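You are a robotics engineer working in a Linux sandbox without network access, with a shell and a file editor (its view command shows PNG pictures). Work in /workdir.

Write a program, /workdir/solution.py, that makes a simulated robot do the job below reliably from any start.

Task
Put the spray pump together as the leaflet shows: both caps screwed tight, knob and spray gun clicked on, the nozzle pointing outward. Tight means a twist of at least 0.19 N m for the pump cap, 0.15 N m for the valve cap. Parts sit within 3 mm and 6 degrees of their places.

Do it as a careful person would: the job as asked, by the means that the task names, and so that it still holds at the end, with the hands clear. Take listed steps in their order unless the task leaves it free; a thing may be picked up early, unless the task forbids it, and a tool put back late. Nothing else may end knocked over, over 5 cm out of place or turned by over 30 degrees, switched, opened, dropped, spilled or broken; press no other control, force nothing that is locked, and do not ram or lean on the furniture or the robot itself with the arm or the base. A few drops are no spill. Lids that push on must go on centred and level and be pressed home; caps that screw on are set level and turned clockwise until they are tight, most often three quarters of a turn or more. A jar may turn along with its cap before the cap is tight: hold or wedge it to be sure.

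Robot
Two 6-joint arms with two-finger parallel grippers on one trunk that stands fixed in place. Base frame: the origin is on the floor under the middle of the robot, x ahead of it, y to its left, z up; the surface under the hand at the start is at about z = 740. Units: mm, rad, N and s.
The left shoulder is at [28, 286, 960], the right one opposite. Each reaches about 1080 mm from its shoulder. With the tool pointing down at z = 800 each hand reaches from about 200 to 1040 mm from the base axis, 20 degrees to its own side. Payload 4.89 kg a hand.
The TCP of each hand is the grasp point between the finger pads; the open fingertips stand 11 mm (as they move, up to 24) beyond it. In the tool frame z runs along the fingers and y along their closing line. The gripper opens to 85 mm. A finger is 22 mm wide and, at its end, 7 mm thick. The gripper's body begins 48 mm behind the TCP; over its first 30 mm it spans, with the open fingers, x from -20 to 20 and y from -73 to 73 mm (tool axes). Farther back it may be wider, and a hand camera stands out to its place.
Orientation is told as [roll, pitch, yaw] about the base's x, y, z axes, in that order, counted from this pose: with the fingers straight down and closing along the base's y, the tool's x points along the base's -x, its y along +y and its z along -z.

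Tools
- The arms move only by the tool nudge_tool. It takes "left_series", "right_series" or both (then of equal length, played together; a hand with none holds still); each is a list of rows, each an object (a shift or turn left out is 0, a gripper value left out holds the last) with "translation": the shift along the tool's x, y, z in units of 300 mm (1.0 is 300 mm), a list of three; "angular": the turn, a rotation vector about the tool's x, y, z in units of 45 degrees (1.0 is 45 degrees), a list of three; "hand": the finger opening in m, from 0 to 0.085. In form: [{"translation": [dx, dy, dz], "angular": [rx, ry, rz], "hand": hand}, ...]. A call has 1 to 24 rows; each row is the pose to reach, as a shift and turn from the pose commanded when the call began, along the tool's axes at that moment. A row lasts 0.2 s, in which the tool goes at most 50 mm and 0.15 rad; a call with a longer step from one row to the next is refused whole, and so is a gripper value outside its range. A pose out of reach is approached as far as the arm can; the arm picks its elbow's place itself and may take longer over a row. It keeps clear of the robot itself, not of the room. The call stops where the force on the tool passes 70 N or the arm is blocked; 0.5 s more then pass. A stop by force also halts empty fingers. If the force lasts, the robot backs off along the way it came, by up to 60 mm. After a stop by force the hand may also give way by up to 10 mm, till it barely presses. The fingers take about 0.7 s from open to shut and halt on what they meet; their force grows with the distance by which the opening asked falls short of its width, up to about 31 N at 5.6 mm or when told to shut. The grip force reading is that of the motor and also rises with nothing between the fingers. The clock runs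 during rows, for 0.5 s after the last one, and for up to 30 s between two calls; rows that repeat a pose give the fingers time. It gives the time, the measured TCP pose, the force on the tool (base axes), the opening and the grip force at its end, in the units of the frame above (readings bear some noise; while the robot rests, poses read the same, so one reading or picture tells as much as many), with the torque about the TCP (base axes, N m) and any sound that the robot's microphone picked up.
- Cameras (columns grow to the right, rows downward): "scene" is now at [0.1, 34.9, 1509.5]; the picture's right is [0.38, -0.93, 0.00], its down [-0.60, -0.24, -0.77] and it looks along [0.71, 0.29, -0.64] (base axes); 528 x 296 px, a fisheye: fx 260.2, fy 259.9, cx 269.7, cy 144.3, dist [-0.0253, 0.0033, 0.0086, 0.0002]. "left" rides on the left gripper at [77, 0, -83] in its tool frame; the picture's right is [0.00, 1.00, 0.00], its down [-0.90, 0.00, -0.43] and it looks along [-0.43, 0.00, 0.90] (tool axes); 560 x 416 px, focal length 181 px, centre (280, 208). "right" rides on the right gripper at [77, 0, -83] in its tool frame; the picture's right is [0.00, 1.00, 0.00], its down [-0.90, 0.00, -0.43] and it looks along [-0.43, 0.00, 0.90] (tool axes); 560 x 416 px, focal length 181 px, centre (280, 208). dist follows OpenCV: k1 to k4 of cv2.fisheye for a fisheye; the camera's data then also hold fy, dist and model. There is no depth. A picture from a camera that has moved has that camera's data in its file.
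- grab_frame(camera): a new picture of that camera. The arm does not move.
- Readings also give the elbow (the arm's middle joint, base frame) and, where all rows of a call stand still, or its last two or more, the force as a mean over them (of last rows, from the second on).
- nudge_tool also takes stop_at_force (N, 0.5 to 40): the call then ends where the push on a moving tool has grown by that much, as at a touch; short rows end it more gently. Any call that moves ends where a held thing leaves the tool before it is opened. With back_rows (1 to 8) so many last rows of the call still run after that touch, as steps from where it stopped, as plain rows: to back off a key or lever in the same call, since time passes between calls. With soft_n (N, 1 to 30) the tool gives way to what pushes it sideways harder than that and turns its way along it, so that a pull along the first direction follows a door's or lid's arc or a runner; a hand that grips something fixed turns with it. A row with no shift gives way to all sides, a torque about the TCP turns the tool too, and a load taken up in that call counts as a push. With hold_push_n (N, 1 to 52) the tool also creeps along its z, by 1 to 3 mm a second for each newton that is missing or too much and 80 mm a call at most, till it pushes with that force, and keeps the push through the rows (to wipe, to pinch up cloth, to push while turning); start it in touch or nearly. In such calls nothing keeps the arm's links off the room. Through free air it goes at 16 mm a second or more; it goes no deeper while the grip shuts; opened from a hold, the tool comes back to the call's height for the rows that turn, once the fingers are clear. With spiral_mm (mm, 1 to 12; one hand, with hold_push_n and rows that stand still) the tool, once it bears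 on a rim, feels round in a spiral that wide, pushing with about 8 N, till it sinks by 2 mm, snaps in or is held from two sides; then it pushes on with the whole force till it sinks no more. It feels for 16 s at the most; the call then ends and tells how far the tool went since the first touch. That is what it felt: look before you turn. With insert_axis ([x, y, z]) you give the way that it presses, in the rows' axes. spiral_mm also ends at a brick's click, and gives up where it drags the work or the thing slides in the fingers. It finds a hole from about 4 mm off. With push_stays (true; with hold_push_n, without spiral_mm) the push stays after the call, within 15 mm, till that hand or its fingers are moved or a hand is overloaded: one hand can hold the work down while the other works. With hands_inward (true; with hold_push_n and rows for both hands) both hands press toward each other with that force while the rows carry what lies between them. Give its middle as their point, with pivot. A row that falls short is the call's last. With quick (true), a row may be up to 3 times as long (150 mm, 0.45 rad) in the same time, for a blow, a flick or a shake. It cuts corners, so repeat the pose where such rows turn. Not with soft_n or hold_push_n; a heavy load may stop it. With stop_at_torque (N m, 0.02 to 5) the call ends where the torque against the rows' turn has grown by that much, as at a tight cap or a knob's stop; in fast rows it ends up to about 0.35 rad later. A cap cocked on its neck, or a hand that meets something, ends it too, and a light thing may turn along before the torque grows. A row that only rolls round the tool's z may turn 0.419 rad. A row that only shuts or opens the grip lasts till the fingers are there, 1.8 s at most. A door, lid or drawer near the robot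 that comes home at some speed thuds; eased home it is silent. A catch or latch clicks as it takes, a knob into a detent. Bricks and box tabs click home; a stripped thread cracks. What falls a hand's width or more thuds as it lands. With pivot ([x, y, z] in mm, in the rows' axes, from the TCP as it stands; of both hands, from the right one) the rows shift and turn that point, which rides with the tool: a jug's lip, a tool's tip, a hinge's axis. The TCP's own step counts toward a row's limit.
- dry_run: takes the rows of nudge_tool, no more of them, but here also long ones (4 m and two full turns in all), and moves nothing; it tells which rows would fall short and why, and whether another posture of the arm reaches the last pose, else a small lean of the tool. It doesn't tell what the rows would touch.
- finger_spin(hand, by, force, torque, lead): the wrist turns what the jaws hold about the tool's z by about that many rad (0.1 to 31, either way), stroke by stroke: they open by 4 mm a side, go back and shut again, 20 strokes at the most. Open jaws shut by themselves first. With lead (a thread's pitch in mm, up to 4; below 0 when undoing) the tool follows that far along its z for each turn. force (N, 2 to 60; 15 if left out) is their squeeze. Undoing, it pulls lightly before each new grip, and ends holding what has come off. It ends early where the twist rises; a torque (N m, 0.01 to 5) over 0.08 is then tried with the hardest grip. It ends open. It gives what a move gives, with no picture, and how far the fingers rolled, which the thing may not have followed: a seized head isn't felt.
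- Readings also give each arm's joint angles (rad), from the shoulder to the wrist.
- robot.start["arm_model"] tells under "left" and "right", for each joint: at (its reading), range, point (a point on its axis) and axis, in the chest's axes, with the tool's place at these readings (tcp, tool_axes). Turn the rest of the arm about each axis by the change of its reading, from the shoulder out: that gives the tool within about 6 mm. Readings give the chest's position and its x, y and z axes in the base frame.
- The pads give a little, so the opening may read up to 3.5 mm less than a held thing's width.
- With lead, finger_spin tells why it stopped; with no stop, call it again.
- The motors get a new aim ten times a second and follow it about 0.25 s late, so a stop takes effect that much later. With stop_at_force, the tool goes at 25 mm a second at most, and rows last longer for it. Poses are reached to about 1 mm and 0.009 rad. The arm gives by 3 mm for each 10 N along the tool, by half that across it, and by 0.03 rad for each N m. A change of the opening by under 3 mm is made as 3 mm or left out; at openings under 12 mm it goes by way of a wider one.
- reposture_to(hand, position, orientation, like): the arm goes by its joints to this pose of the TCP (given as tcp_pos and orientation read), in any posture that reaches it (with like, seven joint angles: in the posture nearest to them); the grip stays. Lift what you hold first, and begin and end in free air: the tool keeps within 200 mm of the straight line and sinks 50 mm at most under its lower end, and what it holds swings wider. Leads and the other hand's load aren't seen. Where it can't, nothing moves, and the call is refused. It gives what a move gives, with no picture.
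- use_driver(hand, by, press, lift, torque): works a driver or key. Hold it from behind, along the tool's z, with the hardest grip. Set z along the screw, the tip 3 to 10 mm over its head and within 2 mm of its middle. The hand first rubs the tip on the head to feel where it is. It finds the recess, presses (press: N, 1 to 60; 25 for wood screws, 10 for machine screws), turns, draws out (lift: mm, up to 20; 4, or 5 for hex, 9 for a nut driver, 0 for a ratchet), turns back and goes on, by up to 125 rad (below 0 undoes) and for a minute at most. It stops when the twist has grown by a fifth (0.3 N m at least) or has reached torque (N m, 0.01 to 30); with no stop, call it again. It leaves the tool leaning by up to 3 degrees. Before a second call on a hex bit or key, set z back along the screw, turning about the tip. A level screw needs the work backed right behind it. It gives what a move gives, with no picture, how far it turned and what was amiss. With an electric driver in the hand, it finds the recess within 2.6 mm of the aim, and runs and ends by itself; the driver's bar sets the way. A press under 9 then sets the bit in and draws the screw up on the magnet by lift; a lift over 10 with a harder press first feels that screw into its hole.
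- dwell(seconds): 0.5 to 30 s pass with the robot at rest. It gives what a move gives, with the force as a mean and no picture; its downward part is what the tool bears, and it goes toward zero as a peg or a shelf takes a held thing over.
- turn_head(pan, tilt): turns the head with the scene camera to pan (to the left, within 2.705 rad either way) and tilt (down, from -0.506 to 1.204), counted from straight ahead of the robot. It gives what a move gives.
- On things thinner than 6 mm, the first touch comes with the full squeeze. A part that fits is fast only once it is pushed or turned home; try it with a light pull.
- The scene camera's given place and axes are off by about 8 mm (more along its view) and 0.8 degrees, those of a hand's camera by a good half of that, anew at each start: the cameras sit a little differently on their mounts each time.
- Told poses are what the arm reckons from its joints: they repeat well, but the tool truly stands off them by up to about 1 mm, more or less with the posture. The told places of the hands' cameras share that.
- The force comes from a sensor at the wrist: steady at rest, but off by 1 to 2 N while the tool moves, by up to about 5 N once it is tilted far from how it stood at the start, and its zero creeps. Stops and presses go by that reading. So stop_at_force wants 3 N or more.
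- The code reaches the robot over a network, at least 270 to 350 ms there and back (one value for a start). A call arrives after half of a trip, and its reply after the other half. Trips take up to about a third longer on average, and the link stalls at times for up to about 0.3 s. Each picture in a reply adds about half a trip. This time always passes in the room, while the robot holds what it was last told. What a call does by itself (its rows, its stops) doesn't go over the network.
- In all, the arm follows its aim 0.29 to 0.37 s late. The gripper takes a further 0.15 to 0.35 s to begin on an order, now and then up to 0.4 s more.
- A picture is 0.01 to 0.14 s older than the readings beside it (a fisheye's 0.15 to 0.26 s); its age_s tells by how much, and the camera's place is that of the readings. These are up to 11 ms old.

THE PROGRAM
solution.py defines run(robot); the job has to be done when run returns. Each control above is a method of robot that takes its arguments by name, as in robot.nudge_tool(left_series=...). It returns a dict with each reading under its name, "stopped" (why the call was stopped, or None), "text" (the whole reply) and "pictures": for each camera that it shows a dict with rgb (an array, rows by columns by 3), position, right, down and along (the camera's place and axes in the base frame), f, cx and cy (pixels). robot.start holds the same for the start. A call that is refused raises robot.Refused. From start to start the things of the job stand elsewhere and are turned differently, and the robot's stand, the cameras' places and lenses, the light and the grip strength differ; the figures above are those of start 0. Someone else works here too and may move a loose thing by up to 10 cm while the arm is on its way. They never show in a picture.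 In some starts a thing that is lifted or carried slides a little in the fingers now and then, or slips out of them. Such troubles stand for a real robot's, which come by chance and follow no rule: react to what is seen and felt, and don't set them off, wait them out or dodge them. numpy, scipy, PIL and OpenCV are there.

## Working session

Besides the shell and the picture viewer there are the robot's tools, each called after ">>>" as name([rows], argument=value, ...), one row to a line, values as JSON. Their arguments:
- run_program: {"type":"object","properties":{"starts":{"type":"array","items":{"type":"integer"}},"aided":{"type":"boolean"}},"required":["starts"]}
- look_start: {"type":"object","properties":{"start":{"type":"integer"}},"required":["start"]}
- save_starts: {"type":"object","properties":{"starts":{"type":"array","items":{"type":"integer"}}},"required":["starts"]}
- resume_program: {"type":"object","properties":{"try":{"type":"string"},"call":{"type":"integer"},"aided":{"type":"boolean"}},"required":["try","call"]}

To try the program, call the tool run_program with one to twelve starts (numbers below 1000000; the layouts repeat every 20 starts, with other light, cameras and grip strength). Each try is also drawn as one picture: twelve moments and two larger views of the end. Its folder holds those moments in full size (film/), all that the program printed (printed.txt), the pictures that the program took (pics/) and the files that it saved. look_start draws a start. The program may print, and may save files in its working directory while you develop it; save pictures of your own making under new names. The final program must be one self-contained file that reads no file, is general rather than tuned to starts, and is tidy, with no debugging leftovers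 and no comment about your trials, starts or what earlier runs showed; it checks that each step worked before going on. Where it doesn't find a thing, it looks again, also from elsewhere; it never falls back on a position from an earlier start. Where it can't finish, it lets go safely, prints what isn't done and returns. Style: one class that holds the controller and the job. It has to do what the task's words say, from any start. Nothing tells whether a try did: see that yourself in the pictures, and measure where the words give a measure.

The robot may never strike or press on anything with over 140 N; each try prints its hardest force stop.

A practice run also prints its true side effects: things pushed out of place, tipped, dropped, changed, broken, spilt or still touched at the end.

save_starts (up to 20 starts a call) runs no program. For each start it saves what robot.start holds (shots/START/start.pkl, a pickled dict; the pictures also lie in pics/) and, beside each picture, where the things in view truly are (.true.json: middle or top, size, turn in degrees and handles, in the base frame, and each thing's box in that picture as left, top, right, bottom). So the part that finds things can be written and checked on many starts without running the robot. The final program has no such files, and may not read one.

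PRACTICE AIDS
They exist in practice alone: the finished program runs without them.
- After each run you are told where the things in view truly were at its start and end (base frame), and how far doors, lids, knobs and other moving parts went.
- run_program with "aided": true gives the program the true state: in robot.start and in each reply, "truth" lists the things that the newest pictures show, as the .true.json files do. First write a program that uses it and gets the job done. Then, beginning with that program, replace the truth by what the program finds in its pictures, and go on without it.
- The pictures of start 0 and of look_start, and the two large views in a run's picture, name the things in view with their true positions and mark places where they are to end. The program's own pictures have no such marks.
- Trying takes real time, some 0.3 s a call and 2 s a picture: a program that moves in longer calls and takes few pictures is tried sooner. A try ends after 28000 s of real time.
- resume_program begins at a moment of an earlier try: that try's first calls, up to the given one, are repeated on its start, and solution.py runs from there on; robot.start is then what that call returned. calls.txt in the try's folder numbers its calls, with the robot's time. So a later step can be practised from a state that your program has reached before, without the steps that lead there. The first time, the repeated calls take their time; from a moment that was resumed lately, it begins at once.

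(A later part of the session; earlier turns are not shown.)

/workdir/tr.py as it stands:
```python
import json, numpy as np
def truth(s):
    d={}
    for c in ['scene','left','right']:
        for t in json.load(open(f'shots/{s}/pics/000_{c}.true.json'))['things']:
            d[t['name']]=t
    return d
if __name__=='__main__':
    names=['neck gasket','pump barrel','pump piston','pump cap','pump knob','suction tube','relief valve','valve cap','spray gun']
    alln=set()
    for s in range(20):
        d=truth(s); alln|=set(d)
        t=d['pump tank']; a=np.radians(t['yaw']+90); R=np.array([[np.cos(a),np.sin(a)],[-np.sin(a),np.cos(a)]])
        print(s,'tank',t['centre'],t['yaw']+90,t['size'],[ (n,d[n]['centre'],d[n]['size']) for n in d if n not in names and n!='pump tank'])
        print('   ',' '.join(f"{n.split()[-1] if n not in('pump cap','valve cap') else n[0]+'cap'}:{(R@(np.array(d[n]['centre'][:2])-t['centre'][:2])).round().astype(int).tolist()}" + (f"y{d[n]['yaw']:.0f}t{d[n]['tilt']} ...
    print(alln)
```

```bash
                self.set_opening(hand, plan.opening)
            shunned.append(goal)
            self.go(hand, goal @ back, stride=12)
        raise RuntimeError("it could not be grasped")

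    def recall(self, name):
        """Looks for a part around the place where it was last known, then everywhere."""
        views = []
        if name in self.loose:
            x, y, _ = self.local(self.tank, self.loose[name][:3, 3])
            hand = "left" if y > 0 else "right"
            self.park(OTHER[hand])
            for dx, dy in ((0, 50), (90, -30)):
                spot = (np.clip(x + dx, -110, 130), y + dy * SIDE[hand], 250)
                self.travel(hand, self.upright_tool(self.place(self.tank, spot)), 85)
                views.append(self.look(hand))
            self.review(views, name)
        if not self.is_known(name):
            self.survey(name, views)

    def take(self, name, hand, grip, pose):
        """Notes a part as held: shutting has centred it between the pads and squared it to them."""
        own = np.linalg.inv(self.tool[hand]) @ pose
        pinch = self.place(own, (grip.tool @ self.frame((0, -grip.offset, self.fingertip(grip.width) - 7)))[2, 3] * Z)
        squared = self.unit(own[:3, 2] * (1, 0, 1))
        own = self.swung(own, self.turn(self.unit(np.cross(own[:3, 2], squared)), self.angle(own[:3, 2], squared)), pinch)
        self.held = Record(name=name, hand=hand, end=grip.end, pose=self.shifted(own, (-grip.offset - pinch[1]) * Y))

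    def measure_held(self, view):
        """Fits the held part's pose in the fingers, where it may have slid or swung."""
        held, tool = self.held, view.tool
        pivot, pose = self.place(tool, (0, 0, self.fingertip(view.opening) - 7)), tool @ held.pose
        points, _, normals = self.contour(view, self.solids(held.name, pose))
        slides = np.array(list(product(np.arange(-9, 9.1, 1.5), np.arange(-6, 19, 1.5), np.arange(-30, 31, 2.5))))
        turns = Rotation.from_rotvec(slides[:, 2:] * tool[:3, 1], degrees=True).as_matrix()
        shifts = slides[:, :1] * tool[:3, 0] + slides[:, 1:2] * tool[:3, 2]
        moved = (points[::2] - pivot) @ turns.transpose(0, 2, 1) + (pivot + shifts)[:, None]
        unlikely = (0.0015 * np.abs(slides[:, 2]) + 0.002 * np.linalg.norm(shifts, axis=1)
                    + 0.006 * np.linalg.norm(shifts[:, :2], axis=1) + 0.01 * np.maximum(shifts[:, 2], 0))
        merit = self.edge_merit(view, self.project(view, moved), normals[::2]) - unlikely
        trials = [(pose, 0)] + [(self.shifted(self.swung(pose, turns[k], pivot), shifts[k]), 0.05 + unlikely[k])
                                for k in np.argsort(-merit)[:12:3]]
        sway = 3 if held.name == "gasket" else 0.6
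        best = Record(merit=-1)
        for start, doubt in trials:
            spread = (1, 1.5, 1.5, sway, 2, 6) if doubt or held.name == "gasket" else (0.5, 0.7, 0.5, sway, 0.5, 6)
            if held.end == "foot":
                spread = (1.5, 0.7, 1.5, 6, 2, 1)
            fitted, support = self.fit(lambda p: self.solids(held.name, p), start, [view], spread, tool[:3, :3], pivot)
            merit = support + 0.4 * self.likeness(view, self.solids(held.name, fitted), ()).score - doubt
            if merit > best.merit:
                best = Record(merit=merit, pose=fitted, support=support, slid=doubt > 0)
        held.pose = np.linalg.inv(tool) @ best.pose
        return best

    # ---------------------------------------------------------------- passing a part from hand to hand

    def plan_handover(self):
        """Where the hands meet, leaning toward each other, so that the free one can grip the part's top."""
        name, giver = self.held.name, self.held.hand
        taker, own = OTHER[giver], np.linalg.inv(self.held.pose)
        giving = self.box_skin(own, self.hand_boxes(self.opening(giver)), 4)
        points = self.obstacles(giver)
        points = points[points[:, 2] < self.tank[2, 3] + 262]
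        here = self.local(self.tank, self.tool[giver][:3, 3])
        spots = [self.place(self.tank, (-30, np.sign(here[1]) * y, z)) for z in (110, 150, 190) for y in (230, 290)]
        closing = np.degrees(np.arctan2(own[1, 1], own[0, 1])) - 90
        best = Record(cost=np.inf)
        for lean, spin, side, higher in product((0, -25, 25), closing + np.arange(0, 360, 15),
                                                (1, -1) if name == "gasket" else (1,), (0, 2, 4, 6, 9)):
            grip = self.grip(name, "top", lean, spin, side, higher)
            apart = self.angle(own[:3, 2], grip.tool[:3, 2])
            boxes = self.approach_boxes(grip.width, grip.width + 16)
            effort = 0.2 * abs(lean) + 0.6 * higher + 4 * abs(own[:3, 1] @ grip.tool[:3, 1]) + 0.1 * max(apart - 90, 0)
            if (effort > best.cost or apart > 135 or PARTS[name].top[1] + higher > PARTS[name].length - 4
                    or self.fouls_nozzle(name, grip) or self.gap(grip.tool, boxes, giving) < 2.5):
                continue
            down, across = self.unit(own[:3, 2] + grip.tool[:3, 2]), self.unit(own[:3, 2] - grip.tool[:3, 2])
            for (rank, spot), azimuth in product(enumerate(spots), (0, 20, -20)):
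                toward = self.turn(Z, azimuth) @ Y * -SIDE[giver]
                rotation = np.array([-Z, toward, np.cross(-Z, toward)]).T @ [down, across, np.cross(down, across)]
                pose = self.frame(spot - rotation @ own[:3, 3], rotation)
                twists = [abs(self.arm(h, pose @ t).twist) for h, t in ((giver, own), (taker, grip.tool))]
                cost = effort + 0.3 * rank + 0.03 * abs(azimuth) + 0.004 * sum(twists)
                if cost < best.cost and all(self.clearance(h, self.shifted(pose @ t, up * Z), b, points) > 20
                                            for h, t, b in ((giver, own, self.bulk(giver)), (taker, grip.tool, boxes))
                                            for up in (0, 50)):
                    best = Record(cost=cost, pose=pose, grip=grip)
        if np.isinf(best.cost):
            raise RuntimeError("the other hand has no room to take it")
        return best

    def hand_over(self):
        """Passes a part that is held by its foot to the other hand, which grips its top."""
        name, giver = self.held.name, self.held.hand
        taker = OTHER[giver]
        for _ in range(3):
            plan = self.plan_handover()
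            planned = self.held.pose
            self.travel(giver, plan.pose @ np.linalg.inv(planned))
            self.measure_held(self.look(giver))
            if np.linalg.norm(self.middle(name, self.held.pose) - self.middle(name, planned)) < 2:
                break
        grip, pose = plan.grip, self.tool[giver] @ self.held.pose
        back = self.frame((PARTS[name].top[1] - PARTS[name].length - 16) * Z)
        self.travel(taker, pose @ grip.tool @ back @ self.frame(-70 * Z), grip.width + 16)
        self.go(taker, pose @ grip.tool @ back, stride=15)
        view = self.look(taker)
        view.holder = giver
        pose = self.fit(lambda p: self.solids(name, p), pose, [view], (1.5, 1.5, 1, 1.5, 1.5, 3), pose[:3, :3],
                        self.middle(name, pose), reaches=(5, 3, 2, 1.5, 1.2))[0]
        self.move(taker, pose @ grip.tool @ back, 12, rest=1)
        self.feel(taker, pose @ grip.tool, 4)
        if np.linalg.norm((self.tool[taker] - pose @ grip.tool)[:3, 3]) < 3:
            self.set_opening(taker, 0)
        if abs(self.opening(taker) - grip.width) > 4:
            self.set_opening(taker, grip.width + 16)
            self.go(taker, self.tool[taker] @ back @ self.frame(-70 * Z), stride=15)
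            raise RuntimeError("the other hand missed it")
        self.check_held()
        self.take(name, taker, grip, pose)
        self.set_opening(giver, self.opening(giver) + 16)
        self.go(giver, self.tool[giver] @ self.frame(-90 * Z), stride=15)
        self.park(giver)

E
cat > src/70_job.py <<'E'
    # ---------------------------------------------------------------- fitting the parts

    def mouth_xy(self, name):
        """Where the neck, or the last part that stands up from it, takes the named part."""
        below = {"piston": "barrel", "pump cap": "piston", "knob": "piston", "spray gun": "suction tube"}.get(name)
        if below is None:
            return self.seat(name)[:2, 3]
        return self.place(self.tank @ self.fitted[below], PARTS[below].length * Z)[:2]

    def plan_seating(self):
        """The turn about its own axis in which the held part goes home with the most room for the hand."""
        name, hand, own = self.held.name, self.held.hand, np.linalg.inv(self.held.pose)
        points, boxes = self.obstacles(hand), self.approach_boxes(self.opening(hand), self.opening(hand) + 12)
        points = points[np.linalg.norm((points - self.seat(name)[:3, 3])[:, :2], axis=1) > 26]

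        def merit(rotation):
            tool = self.frame(self.seat(name)[:3, 3], rotation) @ own
            return min(self.clearance(hand, tool, boxes, points), 10) - 0.01 * abs(self.arm(hand, tool).twist)

        turns = [self.seat(name)[:3, :3] @ self.turn(Z, spin) for spin in range(0, 1 if name == "spray gun" else 360, 10)]
        return max(turns, key=merit)

    def carry(self, goal):
        """Takes the held part to a pose, round the tank rather than over its necks."""
        hand = self.held.hand
        tool = goal @ np.linalg.inv(self.held.pose)
        here, there = (self.local(self.tank, p[:3, 3]) for p in (self.tool[hand] @ self.held.pose, goal))
        if abs(here[1] - there[1]) > 60 and (here[1] - there[1]) * there[1] <= 0:
            aside = self.tank[:3, 0] * (95 if here[0] > 60 else -105)
            self.travel(hand, self.raised(self.shifted(tool, aside), self.bulk(hand)))
        self.travel(hand, tool)

    def insert(self):
        """Lowers the held part into or onto its neck until it rests there."""
        name, hand = self.held.name, self.held.hand
        part, floor = PARTS[name], self.tank[2, 3]
        rotation = self.plan_seating()

        def tool_at(height):
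            return self.frame((*self.mouth_xy(name), floor + height), rotation) @ np.linalg.inv(self.held.pose)

        def foot(tool):
            return (tool @ self.held.pose)[2, 3] - floor

        self.carry(self.frame((*self.mouth_xy(name), floor + part.mouth + 22), rotation))
        for attempt in range(3):
            for _ in range(3):
                view = self.look(hand)
                slid = self.measure_held(view).slid
                self.follow_tank(view, self.solids(name, view.tool @ self.held.pose))
                if not slid:
                    break
                self.go(hand, tool_at(part.mouth + 22), stride=12)
            self.aim(hand, tool_at(part.mouth + 4), self.held.pose[:3, 3])
            for _ in range(3):
                self.feel(hand, self.shifted(self.tool[hand], (part.touch - 3 - foot(self.tool[hand])) * Z), 5, 4)
                if foot(self.tool[hand]) < part.touch + 2:
                    return
                before = foot(self.tool[hand])
                if foot(self.press(hand, 9, spiral_mm=3 + attempt)) > before - 1.5:
                    break
            self.go(hand, self.shifted(self.tool[hand], (part.mouth + 22 - foot(self.tool[hand])) * Z), stride=12)
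        raise RuntimeError("it does not go in")

    def click_on(self):
        self.clicked = False
        for force in (22, 32, 42):
            self.press(self.held.hand, force)
            if self.clicked:
                return
        raise RuntimeError("it did not click")

    def release(self):
        """Lets go of the held part and lifts the hand clear of it."""
        name, hand = self.held.name, self.held.hand
        self.loose[name], self.held = self.tool[hand] @ self.held.pose, None
        self.set_opening(hand, self.opening(hand) + (7 if name == "gasket" else 12))
        top = self.skin(self.solids(name, self.loose[name]), 200)[:, 2].max()
        self.go(hand, self.raised(self.tool[hand], self.bulk(hand), top + 15 - self.tank[2, 3]), stride=12)

    def inspect(self, name, height):
        """The pose of a part that should sit on its neck with its foot at that height, as the camera sees it."""
        hand, part = self.active_hand(), PARTS[name]
        pose = self.frame((*self.mouth_xy(name), self.tank[2, 3] + height), self.seat(name)[:3, :3])
        yaw = self.arm(hand, self.tool[hand]).yaw
        above = self.place(pose, (part.length + 50) * Z)
        self.travel(hand, self.upright_tool(above, yaw), 85)
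        view = self.look(hand)
        self.loose[name] = pose
        self.follow_tank(view, self.solids(name, pose))
        others = self.surroundings(name)
        pose, support = self.fit(lambda p: self.solids(name, p), pose, [view], (0.8, 0.8, 2, 1, 1, 8),
                                 pivot=self.place(pose, part.length * Z), others=others)
        colour = self.likeness(view, self.solids(name, pose), others).score
        if support < 0.4 or colour < 0.4 or abs(pose[2, 3] - self.tank[2, 3] - height) > 2.5:
            self.doubtful.add(name)
            raise RuntimeError("it does not sit in its place")
        self.loose[name] = pose
        return pose

    def screw(self, name):
        """Turns a cap that rests on its neck until it is tight."""
        hand, part = self.active_hand(), PARTS[name]
        width, tips, _ = part.top
        foot = np.r_[self.seat(name)[:2, 3], self.loose[name][2, 3]]
        grip = self.upright_tool(foot + (tips + self.fingertip(width)) * Z, self.arm(hand, self.tool[hand]).yaw)
        self.go(hand, self.shifted(grip, (part.length - tips + 8) * Z), width + 14, 20)
        self.aim(hand, self.shifted(grip, (part.length - tips + 6) * Z), np.zeros(3))
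        self.feel(hand, grip, 4)
        self.set_opening(hand, 0)
        if abs(self.opening(hand) - width) > 3:
            raise RuntimeError("the fingers missed it")
        self.press(hand, 6)
        for _ in range(5):
            if self.call("finger_spin", hand=hand, by=8.0, force=20, torque=part.torque, lead=part.pitch)["stopped"]:
                break
        self.set_opening(hand, width + 12)
        self.go(hand, self.shifted(self.tool[hand], (part.length - tips + 12) * Z), stride=12)
        top = self.feel_height(hand, self.place(self.seat(name), part.length * Z), 0.5 * width, 0)
        self.go(hand, self.shifted(self.tool[hand], 25 * Z), stride=12)
        if abs(top - self.seat(name)[2, 3] - part.length) > 1.5:
            raise RuntimeError("it has not gone all the way down")

    def set_down(self):
        """Puts the held part down on a free spot of the board."""
        name, hand = self.held.name, self.held.hand
        tool, boxes, points = self.tool[hand], self.bulk(hand, self.opening(hand) + 14), self.obstacles(hand)
        tool = self.upright_tool(tool[:3, 3], self.arm(hand, tool).yaw)
        tool = self.shifted(tool, (self.tank[2, 3] - self.lowest(tool, boxes)) * Z)
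        spots = [self.place(self.tank, (x, y * SIDE[hand], tool[2, 3] - self.tank[2, 3]))
                 for y in (220, 280, 160, 330) for x in (-60, -110, 0, 60)]
        goal = max((self.frame(spot, tool[:3, :3]) for spot in spots), key=lambda p: self.clearance(hand, p, boxes, points))
        self.travel(hand, self.shifted(goal, 20 * Z))
        self.feel(hand, self.shifted(goal, -12 * Z), 4, 3)
        self.release()

    def install(self, name):
        part = PARTS[name]
        self.pick(name)
        if self.held:
            hand = self.held.hand
            self.go(hand, self.raised(self.tool[hand], self.bulk(hand)), stride=25)
            self.measure_held(self.look(hand))
            if self.held.end == "foot":
                self.hand_over()
            self.insert()
            if hasattr(part, "clicks"):
                self.click_on()
            self.release()
        if hasattr(part, "torque"):
            self.inspect(name, part.touch)
            self.screw(name)
        pose = self.inspect(name, part.seat)
        del self.loose[name]
        self.fitted[name] = np.linalg.inv(self.tank) @ pose

    def recover(self):
        """Frees the hands after a setback."""
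        try:
            if self.held:
                self.park(OTHER[self.held.hand])
                self.set_down()
        except (RuntimeError, self.robot.Refused) as setback:
            print(f"putting it down: {setback}")

    def assemble(self):
        self.go("right", self.upright_tool((560, -430, TABLE_HEIGHT + 350)))
        views = [self.calibrate("left")]
        self.park("left")
        views.append(self.calibrate("right"))
        self.survey(self.next_part(), views)
        for name in PARTS:
            for _ in range(ATTEMPTS):
                try:
                    self.install(name)
                    break
                except (RuntimeError, self.robot.Refused) as setback:
                    print(f"{name}: {setback}")
                    self.recover()
            else:
                break
        for hand in HANDS:
            self.park(hand)
        left = [name for name in PARTS if name not in self.fitted]
        print("Not done: " + ", ".join(left) if left else "The spray pump is put together.")


def run(robot):
    PumpAssembly(robot).assemble()
E
cat > dev.py <<'E'
import pickle, traceback, time, os
np.set_printoptions(precision=1, suppress=True, linewidth=170)
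TN={'relief valve':'relief valve','valve cap':'valve cap','gasket':'neck gasket','barrel':'pump barrel','piston':'pump piston','pump cap':'pump cap','knob':'pump knob','suction tube':'suction tube','spray gun':'spray gun'}
LOG=open('log.txt','w',buffering=1); _print=print
def log(*a): _print(*a,file=LOG)
def print(*a): log('PRINT',*a); _print(*a)
class Spy:
    def __init__(s,r): s.r=r; s.start=r.start; s.Refused=r.Refused; s.T={}; s.n=0; s.clock=r.start['clock']; s.up(r.start)
    def up(s,r):
        for t in r.get('truth') or []: s.T[t['name']]=t
        s.clock=r.get('clock',s.clock)
    def __getattr__(s,k):
        def f(**a):
            s.n+=1
            try: r=getattr(s.r,k)(**a)
            except s.Refused as e: log('  REFUSED',s.n,k,e); raise
            s.up(r); st=r.get('stopped')
            if st and 'changed by as much' not in st: log('  !!',s.n,s.clock,st[:160])
            for l in r['text'].split('\n'):
                if l.startswith('heard') or 'short' in l or 'spiral' in l or 'rolled' in l or 'first touch' in l: log('  !!',s.n,s.clock,l[:200])
            return r
        return f
class Dev(PumpAssembly):
    def err(s,n,pose):
        t=s.robot.T.get(TN[n])
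        if t is None or pose is None: return ''
        c=s.place(pose,[18.5,0,30.5]) if n=='spray gun' else s.middle(n,pose)
        return f"err {c-t['centre']} tilt {s.angle(pose[:3,2],Z):.1f}/{t['tilt']}"+(f" yaw {np.degrees(np.arctan2(pose[1,0],pose[0,0])):.1f}/{t['yaw']}" if n=='spray gun' else '')
    def say(s,*a): log(f'[{s.robot.n} {s.robot.clock:.0f}s]',*a)
    def state(s): return {k:v for k,v in vars(s).items() if k not in('robot','readings')}
    def look(s,hand):
        v=super().look(hand); who=traceback.extract_stack()[-2].name
        pickle.dump(({**vars(v),'rgb':v.rgb.astype(np.uint8),'log':None},s.state(),dict(s.robot.T)),open(f'{s.robot.n:04d}_{who}.pkl','wb')); return v
    def calibrate(s,h):
        v=super().calibrate(h); t=s.robot.T.get('pump tank')
        s.say('cal',h,s.tank[:3,3]-(np.r_[t['centre'][:2],752] if t else 0),'yaw %.2f'%np.degrees(np.arctan2(s.tank[1,0],s.tank[0,0])),s.mount[h][:3,3]); return v
    def search(s,n,views,th):
        t=time.process_time(); b=super().search(n,views,th)
        s.say(' search',n,len(views),'merit %.2f'%b.merit,'%.2f %.2f'%(b.colour,b.support) if b.pose is not None else 'NONE',s.local(s.tank,b.pose[:3,3]) if b.pose is not None else '',s.err(n,b.pose),'%.1fs'%(time.process_time()-t)); return b
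    def plan_grasp(s,n,sh):
        p=super().plan_grasp(n,sh); a=s.arm(p.hand,s.loose[n]@p.own); s.say(' plan',n,p.hand,p.grip.end,p.grip.lean,'yaw %.0f'%a.yaw,a.lean,'room %.1f'%p.room,'open',p.opening); return p
    def stands_still(s,n,p,v):
        r=super().stands_still(n,p,v)
        if not r: s.say(' REPLAN',n,len(v))
        return r
    def take(s,n,h,g,pose):
        super().take(n,h,g,pose); s.say(' take',n,h,'w',s.opening(h),s.held.pose[:3,3],s.err(n,s.tool[h]@s.held.pose))
    def measure_held(s,v):
        o=s.held.pose; b=super().measure_held(v); s.say(' held','SLID' if b.slid else '','%.2f %.2f'%(b.merit,b.support),'w',v.opening,'d',(s.held.pose-o)[:3,3],'%.1f'%s.angle(o[:3,2],s.held.pose[:3,2]),s.err(s.held.name,b.pose)); return b
    def plan_handover(s):
        t=time.process_time(); p=super().plan_handover(); h=s.held.hand; a=s.arm(OTHER[h],p.pose@p.grip.tool); b=s.arm(h,p.pose@np.linalg.inv(s.held.pose))
        s.say(' handover',s.local(s.tank,p.pose[:3,3]),'cost %.1f'%p.cost,p.grip.lean,p.grip.tool[:3,3],'giver',b.lean,'%.0f'%b.twist,'taker',a.lean,'%.0f'%a.twist,'%.1fs'%(time.process_time()-t)); return p
    def feel(s,h,g,*a):
        r=super().feel(h,g,*a)
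        if s.held and s.held.hand==h:
            t=s.robot.T.get(TN[s.held.name],{}); s.say(' feel',r,'foot',s.local(s.tank,(s.tool[h]@s.held.pose)[:3,3]),'F',s.readings[h+'_wrist_force'],t.get('foot_top_z'))
        elif r: s.say(' touch',(s.tool[h]-g)[:3,3],'F',s.readings[h+'_wrist_force'])
        return r
    def press(s,h,f,**k):
        r=super().press(h,f,**k); s.say(' press',f,k,s.local(s.tank,(r@s.held.pose)[:3,3]) if s.held else '','F',s.readings[h+'_wrist_force']); return r
    def follow_tank(s,v,o=()):
        a=s.tank; super().follow_tank(v,o); t=s.robot.T.get('pump tank'); s.say(' tank d',(s.tank-a)[:2,3],'err',s.tank[:2,3]-t['centre'][:2] if t else '','yaw %.1f'%np.degrees(np.arctan2(s.tank[1,0],s.tank[0,0])))
    def feel_height(s,*a):
        r=super().feel_height(*a); s.say(' height %.1f'%r); return r
    def inspect(s,n,h):
        try: return super().inspect(n,h)
        finally: s.say(' inspect',n,h,s.local(s.tank,s.loose[n][:3,3]),s.err(n,s.loose[n]),s.robot.T.get(TN[n],{}).get('foot_top_z'),'%.2f %.2f'%(getattr(s,'q',(0,0))))
    def fit(s,*a,**k):
        r=super().fit(*a,**k); s.q=(r[1],0); return r
    def likeness(s,*a,**k):
        r=super().likeness(*a,**k); s.q=(getattr(s,'q',(0,0))[0],r.score); return r
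    def install(s,n):
        s.say('INSTALL',n); pickle.dump(s.state(),open(f'state_{s.robot.n:04d}.pkl','wb'))
        try: super().install(n)
        except Exception:
            log('   '+' < '.join(f'{f.name}:{f.lineno}' for f in traceback.extract_tb(__import__('sys').exc_info()[2])[::-1])); raise
def run(robot):
    j=Dev(Spy(robot))
    try: j.assemble()
    except Exception: log(traceback.format_exc()); _print(traceback.format_exc()[-600:])
    j.say('END')
E
python3 build.py dev.py && python3 -c "
import ast;ast.parse(open('solution.py').read())" && sed -i 's/j.loose={}; j.fitted=\[\];/j.loose={}; j.fitted={}; j.doubtful=set(); j.held=None;/' off.py && cat > t4.py <<'E'
from off import *
from tr import truth
import sys
for s in range(20):
    T=truth(s); j=job(); j.tank=j.frame([*T['pump tank']['centre'][:2],752]); j.readings={h+'_grip_width':85 for h in HANDS}; j.tool={h:j.parking(h) for h in HANDS}
    for n in TN:
        if TN[n] in T:
            P=truepose(j,n,T)
            if P is not None: j.loose[n]=P
    out=[]; t=time.time()
    for n in PARTS:
        if n in j.loose:
            try:
                p=j.plan_grasp(n,[]); a=j.arm(p.hand,j.loose[n]@p.own); out.append(f"{n[:3]}:{p.hand[0]} {p.grip.lean} y{a.yaw:.0f} r{p.room:.0f}"+('n' if p.opening<p.grip.width+12 else ''))
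                if n=='spray gun':
                    j.tool[p.hand]=j.loose[n]@p.own; j.readings[p.hand+'_grip_width']=30; j.take(n,p.hand,p.grip,j.loose.pop(n)); q=j.plan_handover(); out.append(f'ho {q.cost:.1f} {j.local(j.tank,q.pose[:3,3]).round()}')
            except RuntimeError as e: out.append(n+' FAIL '+str(e))
            j.loose.pop(n,0)
        j.fitted[n]=np.linalg.inv(j.tank)@j.seat(n)
    print(s,' | '.join(out),round(time.time()-t,1))
E
python3 t4.py
```

```text
0 rel:r -12 y15 r12 | val:r 0 y30 r17 | gas:l 0 y0 r25 | bar:l 0 y-15 r15 | pis:l 0 y0 r25 | pum:l 0 y-135 r10 | kno:r 0 y-0 r25 | suc:r 0 y15 r25 | spr:r 90 y76 r21 | ho 0.8 [ -30. -290.   90.] 1.3
1 rel:r 0 y-15 r20 | val:r 0 y-15 r17 | gas:r 0 y45 r25 | bar:l 0 y30 r25 | pis:l 0 y15 r25 | pum:l 0 y0 r25 | kno:r 0 y15 r19 | suc:r 0 y15 r25 | spr:r -90 y24 r25 | ho 0.7 [ -30. -290.   90.] 0.8
2 rel:r 0 y-45 r16 | val:r 0 y15 r20 | gas:l 0 y-15 r24 | bar:r 0 y30 r25 | pis:l 0 y0 r25 | pum:l 0 y-30 r25 | kno:r 0 y-75 r13 | suc:r 0 y-0 r25 | spr:r 90 y-45 r25 | ho 1.2 [ -30. -230.  130.] 1.0
3 rel:r 0 y-0 r25 | val:r 0 y90 r5 | gas:l 0 y-15 r20 | bar:l 0 y-0 r25 | pis:l 0 y15 r25 | pum:l 0 y15 r25 | kno:r 0 y-15 r12 | suc:r 0 y15 r25 | spr:r 90 y-78 r25 | ho 0.8 [ -30. -290.   90.] 2.4
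4 rel:r 0 y45 r12 | val:r 0 y0 r16 | gas:l 0 y45 r13 | bar:l 0 y15 r25 | pis:l 0 y15 r25 | pum:l 0 y30 r25 | kno:r 0 y15 r17 | suc:r 0 y15 r25 | spr:r -90 y-15 r25 | ho 1.0 [ -30. -230.  130.] 0.8
5 rel:r 0 y-30 r13 | val:r 0 y15 r25 | gas:l 0 y-30 r12 | bar:l 0 y15 r25 | pis:l 0 y-0 r25 | pum:l 0 y-30 r25 | kno:r 0 y-0 r25 | suc:r 0 y15 r25 | spr:r 90 y9 r19 | ho 0.8 [ -30. -290.   90.] 0.8
6 rel:r 0 y0 r25 | val:r 0 y30 r22 | gas:l 0 y0 r25 | bar:l 0 y-30 r25 | pis:l 0 y-0 r25 | pum:l 0 y-15 r25 | kno:r 0 y15 r25 | suc:r 0 y15 r25 | spr:r 90 y-16 r25 | ho 0.8 [ -30. -290.   90.] 0.8
7 rel:r 0 y60 r14 | valve cap FAIL there is no room to grasp it | gas:r 0 y150 r4 | bar:l 0 y30 r25 | pis:l 0 y15 r25 | pum:l 0 y30 r25 | kno:r 0 y15 r25 | suc:r 0 y15 r25 | spr:r -90 y27 r4 | ho 0.7 [ -30. -290.   90.] 5.2
8 rel:r 0 y-0 r14 | val:r 0 y15 r22 | gas:l 0 y-0 r20 | bar:l 0 y-15 r25 | pis:l 0 y0 r25 | pum:l 0 y45 r18 | kno:r 0 y0 r25 | suc:r 0 y15 r25 | spr:r 90 y-78 r25 | ho 0.8 [ -30. -290.   90.] 0.8
9 rel:r 0 y0 r25 | val:r 0 y-15 r25 | gas:l 0 y-15 r13 | bar:l 0 y-30 r25 | pis:l 0 y-0 r25 | pum:l 0 y0 r25 | kno:r 0 y0 r15 | suc:r 0 y-0 r25 | spr:r -90 y-31 r25 | ho 1.0 [ -30. -230.  130.] 0.7
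10 rel:r 0 y0 r25 | val:r 0 y15 r16 | gas:l 0 y-30 r18 | bar:l 0 y-15 r25 | pis:l 0 y15 r25 | pum:l 0 y-15 r25 | kno:r 0 y15 r25 | suc:r 0 y15 r25 | spr:r 90 y5 r25 | ho 1.1 [ -30. -230.  130.] 0.9
11 rel:r 0 y-0 r25 | val:r -12 y30 r22 | gas:l 0 y-15 r25 | bar:l 0 y15 r25 | pis:l 0 y-0 r25 | pum:l 0 y0 r25 | kno:r 0 y-15 r15 | suc:r 0 y15 r25 | spr:r 90 y-74 r8 | ho 0.8 [ -30. -290.   90.] 1.2
12 rel:r 0 y15 r17 | val:r 0 y30 r25 | gas:l 0 y-45 r25 | bar:l 0 y0 r25 | pis:l 0 y0 r25 | kno:r 0 y-15 r25 | suc:r 0 y0 r25 | spr:r -90 y-44 r25 | ho 1.0 [ -30. -230.  130.] 0.7
13 rel:r 0 y-0 r20 | val:r 0 y15 r15 | gas:l 0 y-0 r25 | bar:l 0 y0 r25 | pis:l 0 y15 r25 | pum:l 0 y-15 r25 | kno:r 0 y-0 r25 | suc:r 0 y15 r25 | spr:r -90 y-41 r10 | ho 0.7 [ -30. -290.   90.] 0.7
14 rel:r 0 y0 r25 | val:l 0 y-15 r25 | gas:l 0 y0 r25 | bar:l 0 y0 r13 | pis:l 0 y-0 r25 | pum:l 0 y15 r25 | kno:r 0 y-30 r16 | suc:r 0 y15 r25 | spr:r -90 y98 r25 | ho 0.7 [ -30. -290.   90.] 0.7
15 rel:r 0 y-15 r15 | val:r 0 y15 r25 | gas:l 0 y15 r13 | bar:l 0 y15 r20 | pis:l 0 y15 r25 | pum:l 0 y-0 r16 | kno:r 0 y-45 r14 | suc:r 0 y15 r25 | spr:r 90 y-74 r25 | ho 0.8 [ -30. -290.   90.] 0.8
16 rel:r 0 y-15 r14 | val:r 0 y-15 r25 | gas:l 0 y-0 r17 | bar:l 0 y-15 r25 | pis:l 0 y-0 r25 | pum:l 0 y-15 r25 | kno:r 0 y0 r25 | suc:r 0 y-0 r25 | spr:r 90 y88 r25 | ho 1.1 [ -30. -230.  130.] 0.8
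17 rel:r 0 y15 r25 | val:r 0 y15 r25 | gas:r 12 y30 r14 | bar:l 0 y15 r25 | pis:l 0 y15 r25 | pum:r 0 y30 r20 | kno:r 0 y15 r22 | suc:r 0 y15 r25 | spr:r 90 y-21 r25 | ho 0.8 [ -30. -290.   90.] 1.8
18 rel:r 0 y-15 r25 | val:r 12 y-60 r12 | gas:l -12 y-30 r25 | bar:l 0 y-15 r25 | pis:l 0 y-0 r25 | pum:l 0 y-15 r25 | kno:r 0 y-150 r11 | suc:r 0 y-0 r25 | spr:r 90 y-89 r18 | ho 1.1 [ -30. -230.  130.] 2.5
19 rel:r 0 y-0 r13 | val:l 0 y-45 r25 | gas:l 0 y-30 r25 | bar:l 0 y0 r25 | pis:l 0 y0 r25 | pum:l 0 y-90 r8 | kno:r 0 y-30 r25 | suc:r 0 y-0 r25 | spr:r 90 y-7 r25 | ho 1.2 [ -30. -230.  130.] 1.1
```

```bash
cd /workdir && python3 tr.py | grep -A1 -E "^(7|3|18|12) tank" | cut -c1-330; cat src/10_geom.py | sed -n '/def hand_boxes/,/return np.array/p'
```

```text
3 tank [635.0, 120.0, 820.0] 0.0 [192.0, 104.0, 136.0] [('spray pump board', [615.0, 120.0, 776.0], [780.0, 320.0, 72.0])]
    gasket:[-123, 97] barrel:[94, 154] piston:[60, 290] pcap:[-108, 329] knob:[-43, -236] tube:[60, -200] valve:[-43, -369] vcap:[12, -141] gun:[45, -338]y12t90
--
7 tank [635.0, 120.0, 820.0] 0.0 [192.0, 104.0, 136.0] [('spray pump leaflet', [932.0, 235.0, 873.0], [420.0, 193.0, 265.0]), ('spray pump board', [615.0, 120.0, 776.0], [780.0, 320.0, 72.0])]
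    gasket:[100, -10] barrel:[-40, 388] piston:[60, 290] pcap:[-152, 353] knob:[-43, -297] tube:[60, -200] valve:[-43, -245] vcap:[45, -159] gun:[131, -276]y-63t90
--
12 tank [535.0, -30.0, 820.0] 0.0 [192.0, 104.0, 136.0] [('spray pump board', [515.0, -30.0, 776.0], [780.0, 320.0, 72.0]), ('spray pump leaflet', [837.0, -75.0, 873.0], [420.0, 193.0, 265.0])]
    gasket:[-166, 32] barrel:[-40, 316] piston:[60, 290] pcap:[-189, 171]y57t26 knob:[-70, -355] tube:[60, -200] valve:[-97, -180] vcap:[-148, -82] gun:[36, -321]y-134t90
--
18 tank [635.0, -30.0, 820.0] 0.0 [192.0, 104.0, 136.0] [('spray pump board', [615.0, -30.0, 776.0], [780.0, 320.0, 72.0])]
    gasket:[-108, 8] barrel:[107, 126] piston:[60, 290] pcap:[-60, 239] knob:[3, -190] tube:[60, -200] valve:[-103, -331] vcap:[81, -93] gun:[120, -265]y1t90
    def hand_boxes(self, opening):
        """The hand as boxes in the tool frame; the first eight are its fingers."""
        y, tip = opening / 2, self.fingertip(opening)
        elbow = 66 + 0.12 * opening
        finger = [((-11, y, tip - 38), (11, y + 7.5, tip)),
                  ((-8, y, tip - 38), (8, y + 14, tip - 5)),
                  ((-15, max(y - 3, 0), tip - 55), (15, y + 33, tip - 37)),
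                  ((-19, max(y - 20, 0), -50), (19, (y + 39 + elbow) / 2, tip - 54))]
        mirrored = [((lo[0], -hi[1], lo[2]), (hi[0], -lo[1], hi[2])) for lo, hi in finger]
        body = [((-20, -elbow, -100), (20, elbow, -48)),
                ((-38, -17, -290), (38, 17, -96)), ((-17, -38, -290), (17, 38, -96)),
                ((-29, -29, -290), (29, 29, -96)),
                ((-57, -20, -124), (-20, 20, -80)), ((38, -16, -124), (102, 16, -79))]
        return np.array(finger + mirrored + body, float)
```

>>> run_program(starts=[1,2,5,6], aided=true)

```text
start 1: the program ran to its end; ended at 509 s after 214 calls; force stops 0; side effects: none; picture: runs/011_start1/film.png
truly, at the start (base frame, mm): neck gasket middle [397.0, 12.0, 758.0], turned -149.0 degrees; pump barrel middle [367.0, 434.0, 806.0], turned 5.0 degrees; pump piston middle [595.0, 410.0, 819.0], turned -90.0 degrees; suction tube middle [595.0, -80.0, 820.0], turned -90.0 degrees; relief valve middle [530.0, -115.0, 767.0], turned 102.0 degrees; pump cap middle [379.0, 289.0, 772.0], turned 69.0 degrees; pump knob middle [434.0, -212.0, 769.0], turned -145.0 degrees; spray gun middle [509.0, -243.0, 764.0], turned -66.0 degrees; valve cap middle [429.0, -49.0, 766.0], turned -179.0 degrees; pump tank middle [535.0, 120.0, 820.0], turned -90.0 degrees; spray pump leaflet middle [836.0, 165.0, 873.0], turned -91.0 degrees; spray pump board middle [515.0, 120.0, 776.0], turned -90.0 degrees
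truly, at the end (base frame, mm): neck gasket middle [536.0, 119.0, 886.0], turned -162.0 degrees; pump barrel middle [367.0, 434.0, 806.0], turned 5.0 degrees; pump piston middle [595.0, 410.0, 819.0], turned -90.0 degrees; suction tube middle [595.0, -80.0, 820.0], turned -90.0 degrees; relief valve middle [536.0, 185.0, 879.0], turned 161.0 degrees; pump cap middle [379.0, 289.0, 772.0], turned 69.0 degrees; pump knob middle [434.0, -212.0, 769.0], turned -145.0 degrees; spray gun middle [509.0, -243.0, 764.0], turned -66.0 degrees; valve cap middle [535.0, 186.0, 884.0], turned -143.0 degrees
truly, parts that move: teal card box right lid wing turns from 90 (shut) to 0 (open) degrees: 0 at the start, 0 to 0 on the way, 0 at the end
barrel: there is no room to grasp it
barrel: there is no room to grasp it
barrel: there is no room to grasp it
barrel: there is no room to grasp it
barrel: there is no room to grasp it
barrel: there is no room to grasp it
Not done: barrel, piston, pump cap, knob, suction tube, spray gun

start 2: the program ran to its end; ended at 120 s after 48 calls; force stops 0; side effects: none; picture: runs/011_start2/film.png
truly, at the start (base frame, mm): neck gasket middle [460.0, 177.0, 758.0], turned -80.0 degrees; pump barrel middle [458.0, -49.0, 806.0], turned -73.0 degrees; pump piston middle [645.0, 260.0, 819.0], turned -90.0 degrees; suction tube middle [645.0, -230.0, 820.0], turned -90.0 degrees; relief valve middle [632.0, -344.0, 767.0], turned -176.0 degrees; pump cap middle [431.0, 58.0, 772.0], turned -133.0 degrees; pump knob middle [620.0, -289.0, 769.0], turned -97.0 degrees; spray gun middle [695.0, -376.0, 764.0], turned 45.0 degrees; valve cap middle [451.0, -167.0, 766.0], turned -99.0 degrees; pump tank middle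 [585.0, -30.0, 820.0], turned -90.0 degrees
truly, at the end (base frame, mm): neck gasket middle [460.0, 177.0, 758.0], turned -80.0 degrees; pump barrel middle [458.0, -49.0, 806.0], turned -73.0 degrees; pump piston middle [645.0, 260.0, 819.0], turned -90.0 degrees; suction tube middle [645.0, -230.0, 820.0], turned -90.0 degrees; relief valve middle [632.0, -344.0, 767.0], turned -176.0 degrees; pump cap middle [431.0, 58.0, 772.0], turned -133.0 degrees; pump knob middle [620.0, -289.0, 769.0], turned -97.0 degrees; spray gun middle [695.0, -376.0, 764.0], turned 45.0 degrees; valve cap middle [451.0, -167.0, 766.0], turned -99.0 degrees
relief valve: there is no room to grasp it
relief valve: there is no room to grasp it
relief valve: there is no room to grasp it
relief valve: there is no room to grasp it
relief valve: there is no room to grasp it
relief valve: there is no room to grasp it
Not done: relief valve, valve cap, gasket, barrel, piston, pump cap, knob, suction tube, spray gun

start 5: the program ran to its end; ended at 171 s after 59 calls; force stops 0; side effects: none; picture: runs/011_start5/film.png
truly, at the start (base frame, mm): neck gasket middle [660.0, 300.0, 758.0], turned -173.0 degrees; pump barrel middle [761.0, 417.0, 806.0], turned -67.0 degrees; pump piston middle [695.0, 360.0, 819.0], turned -90.0 degrees; suction tube middle [695.0, -130.0, 820.0], turned -90.0 degrees; relief valve middle [627.0, -141.0, 767.0], turned -19.0 degrees; pump cap middle [482.0, 74.0, 772.0], turned -18.0 degrees; pump knob middle [606.0, -248.0, 769.0], turned -32.0 degrees; spray gun middle [712.0, -205.0, 764.0], turned 99.0 degrees; valve cap middle [486.0, -167.0, 766.0], turned 142.0 degrees; pump tank middle [635.0, 70.0, 820.0], turned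 -90.0 degrees; spray pump board middle [615.0, 70.0, 776.0], turned -90.0 degrees
truly, at the end (base frame, mm): neck gasket middle [660.0, 300.0, 758.0], turned -172.0 degrees; pump barrel middle [761.0, 417.0, 806.0], turned -67.0 degrees; pump piston middle [695.0, 360.0, 819.0], turned -90.0 degrees; suction tube middle [695.0, -130.0, 820.0], turned -90.0 degrees; relief valve middle [627.0, -141.0, 767.0], turned -19.0 degrees; pump cap middle [482.0, 74.0, 772.0], turned -18.0 degrees; pump knob middle [606.0, -248.0, 769.0], turned -32.0 degrees; spray gun middle [712.0, -205.0, 764.0], turned 99.0 degrees; valve cap middle [486.0, -167.0, 766.0], turned 142.0 degrees
relief valve: there is no room to grasp it
relief valve: there is no room to grasp it
relief valve: there is no room to grasp it
relief valve: there is no room to grasp it
relief valve: there is no room to grasp it
relief valve: there is no room to grasp it
Not done: relief valve, valve cap, gasket, barrel, piston, pump cap, knob, suction tube, spray gun

start 6: the program ran to its end; ended at 1050 s after 470 calls; force stops 2, the hardest at 97 N; side effects: none; picture: runs/011_start6/film.png
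truly, at the start (base frame, mm): neck gasket middle [469.0, 275.0, 758.0], turned 117.0 degrees; pump barrel middle [508.0, 80.0, 806.0], turned 70.0 degrees; pump piston middle [695.0, 360.0, 819.0], turned -90.0 degrees; suction tube middle [695.0, -130.0, 820.0], turned -90.0 degrees; relief valve middle [753.0, -250.0, 767.0], turned 120.0 degrees; pump cap middle [472.0, 183.0, 772.0], turned 27.0 degrees; pump knob middle [520.0, -222.0, 769.0], turned -34.0 degrees; spray gun middle [671.0, -267.0, 764.0], turned 74.0 degrees; valve cap middle [494.0, -25.0, 766.0], turned -81.0 degrees; pump tank middle [635.0, 70.0, 820.0], turned -90.0 degrees; spray pump board middle [615.0, 70.0, 776.0], turned -90.0 degrees; spray pump leaflet middle [892.0, 163.0, 873.0], turned -91.0 degrees
truly, at the end (base frame, mm): pump cap middle [586.0, -138.0, 898.0], turned 12.0 degrees; pump knob middle [583.0, -144.0, 947.0], turned -9.0 degrees; spray gun middle [594.0, -223.0, 899.0], turned -84.0 degrees; valve cap middle [580.0, -72.0, 900.0], turned -82.0 degrees; pump tank middle [590.0, -131.0, 830.0], turned -85.0 degrees
piston: it does not sit in its place
spray gun: it slipped out of the fingers
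spray gun: it slipped out of the fingers
spray gun: it slipped out of the fingers
spray gun: it does not sit in its place
spray gun: it did not click
putting it down: the right hand did not get where it was sent
spray gun: it was not found
putting it down: the right hand did not get where it was sent
Not done: spray gun
```

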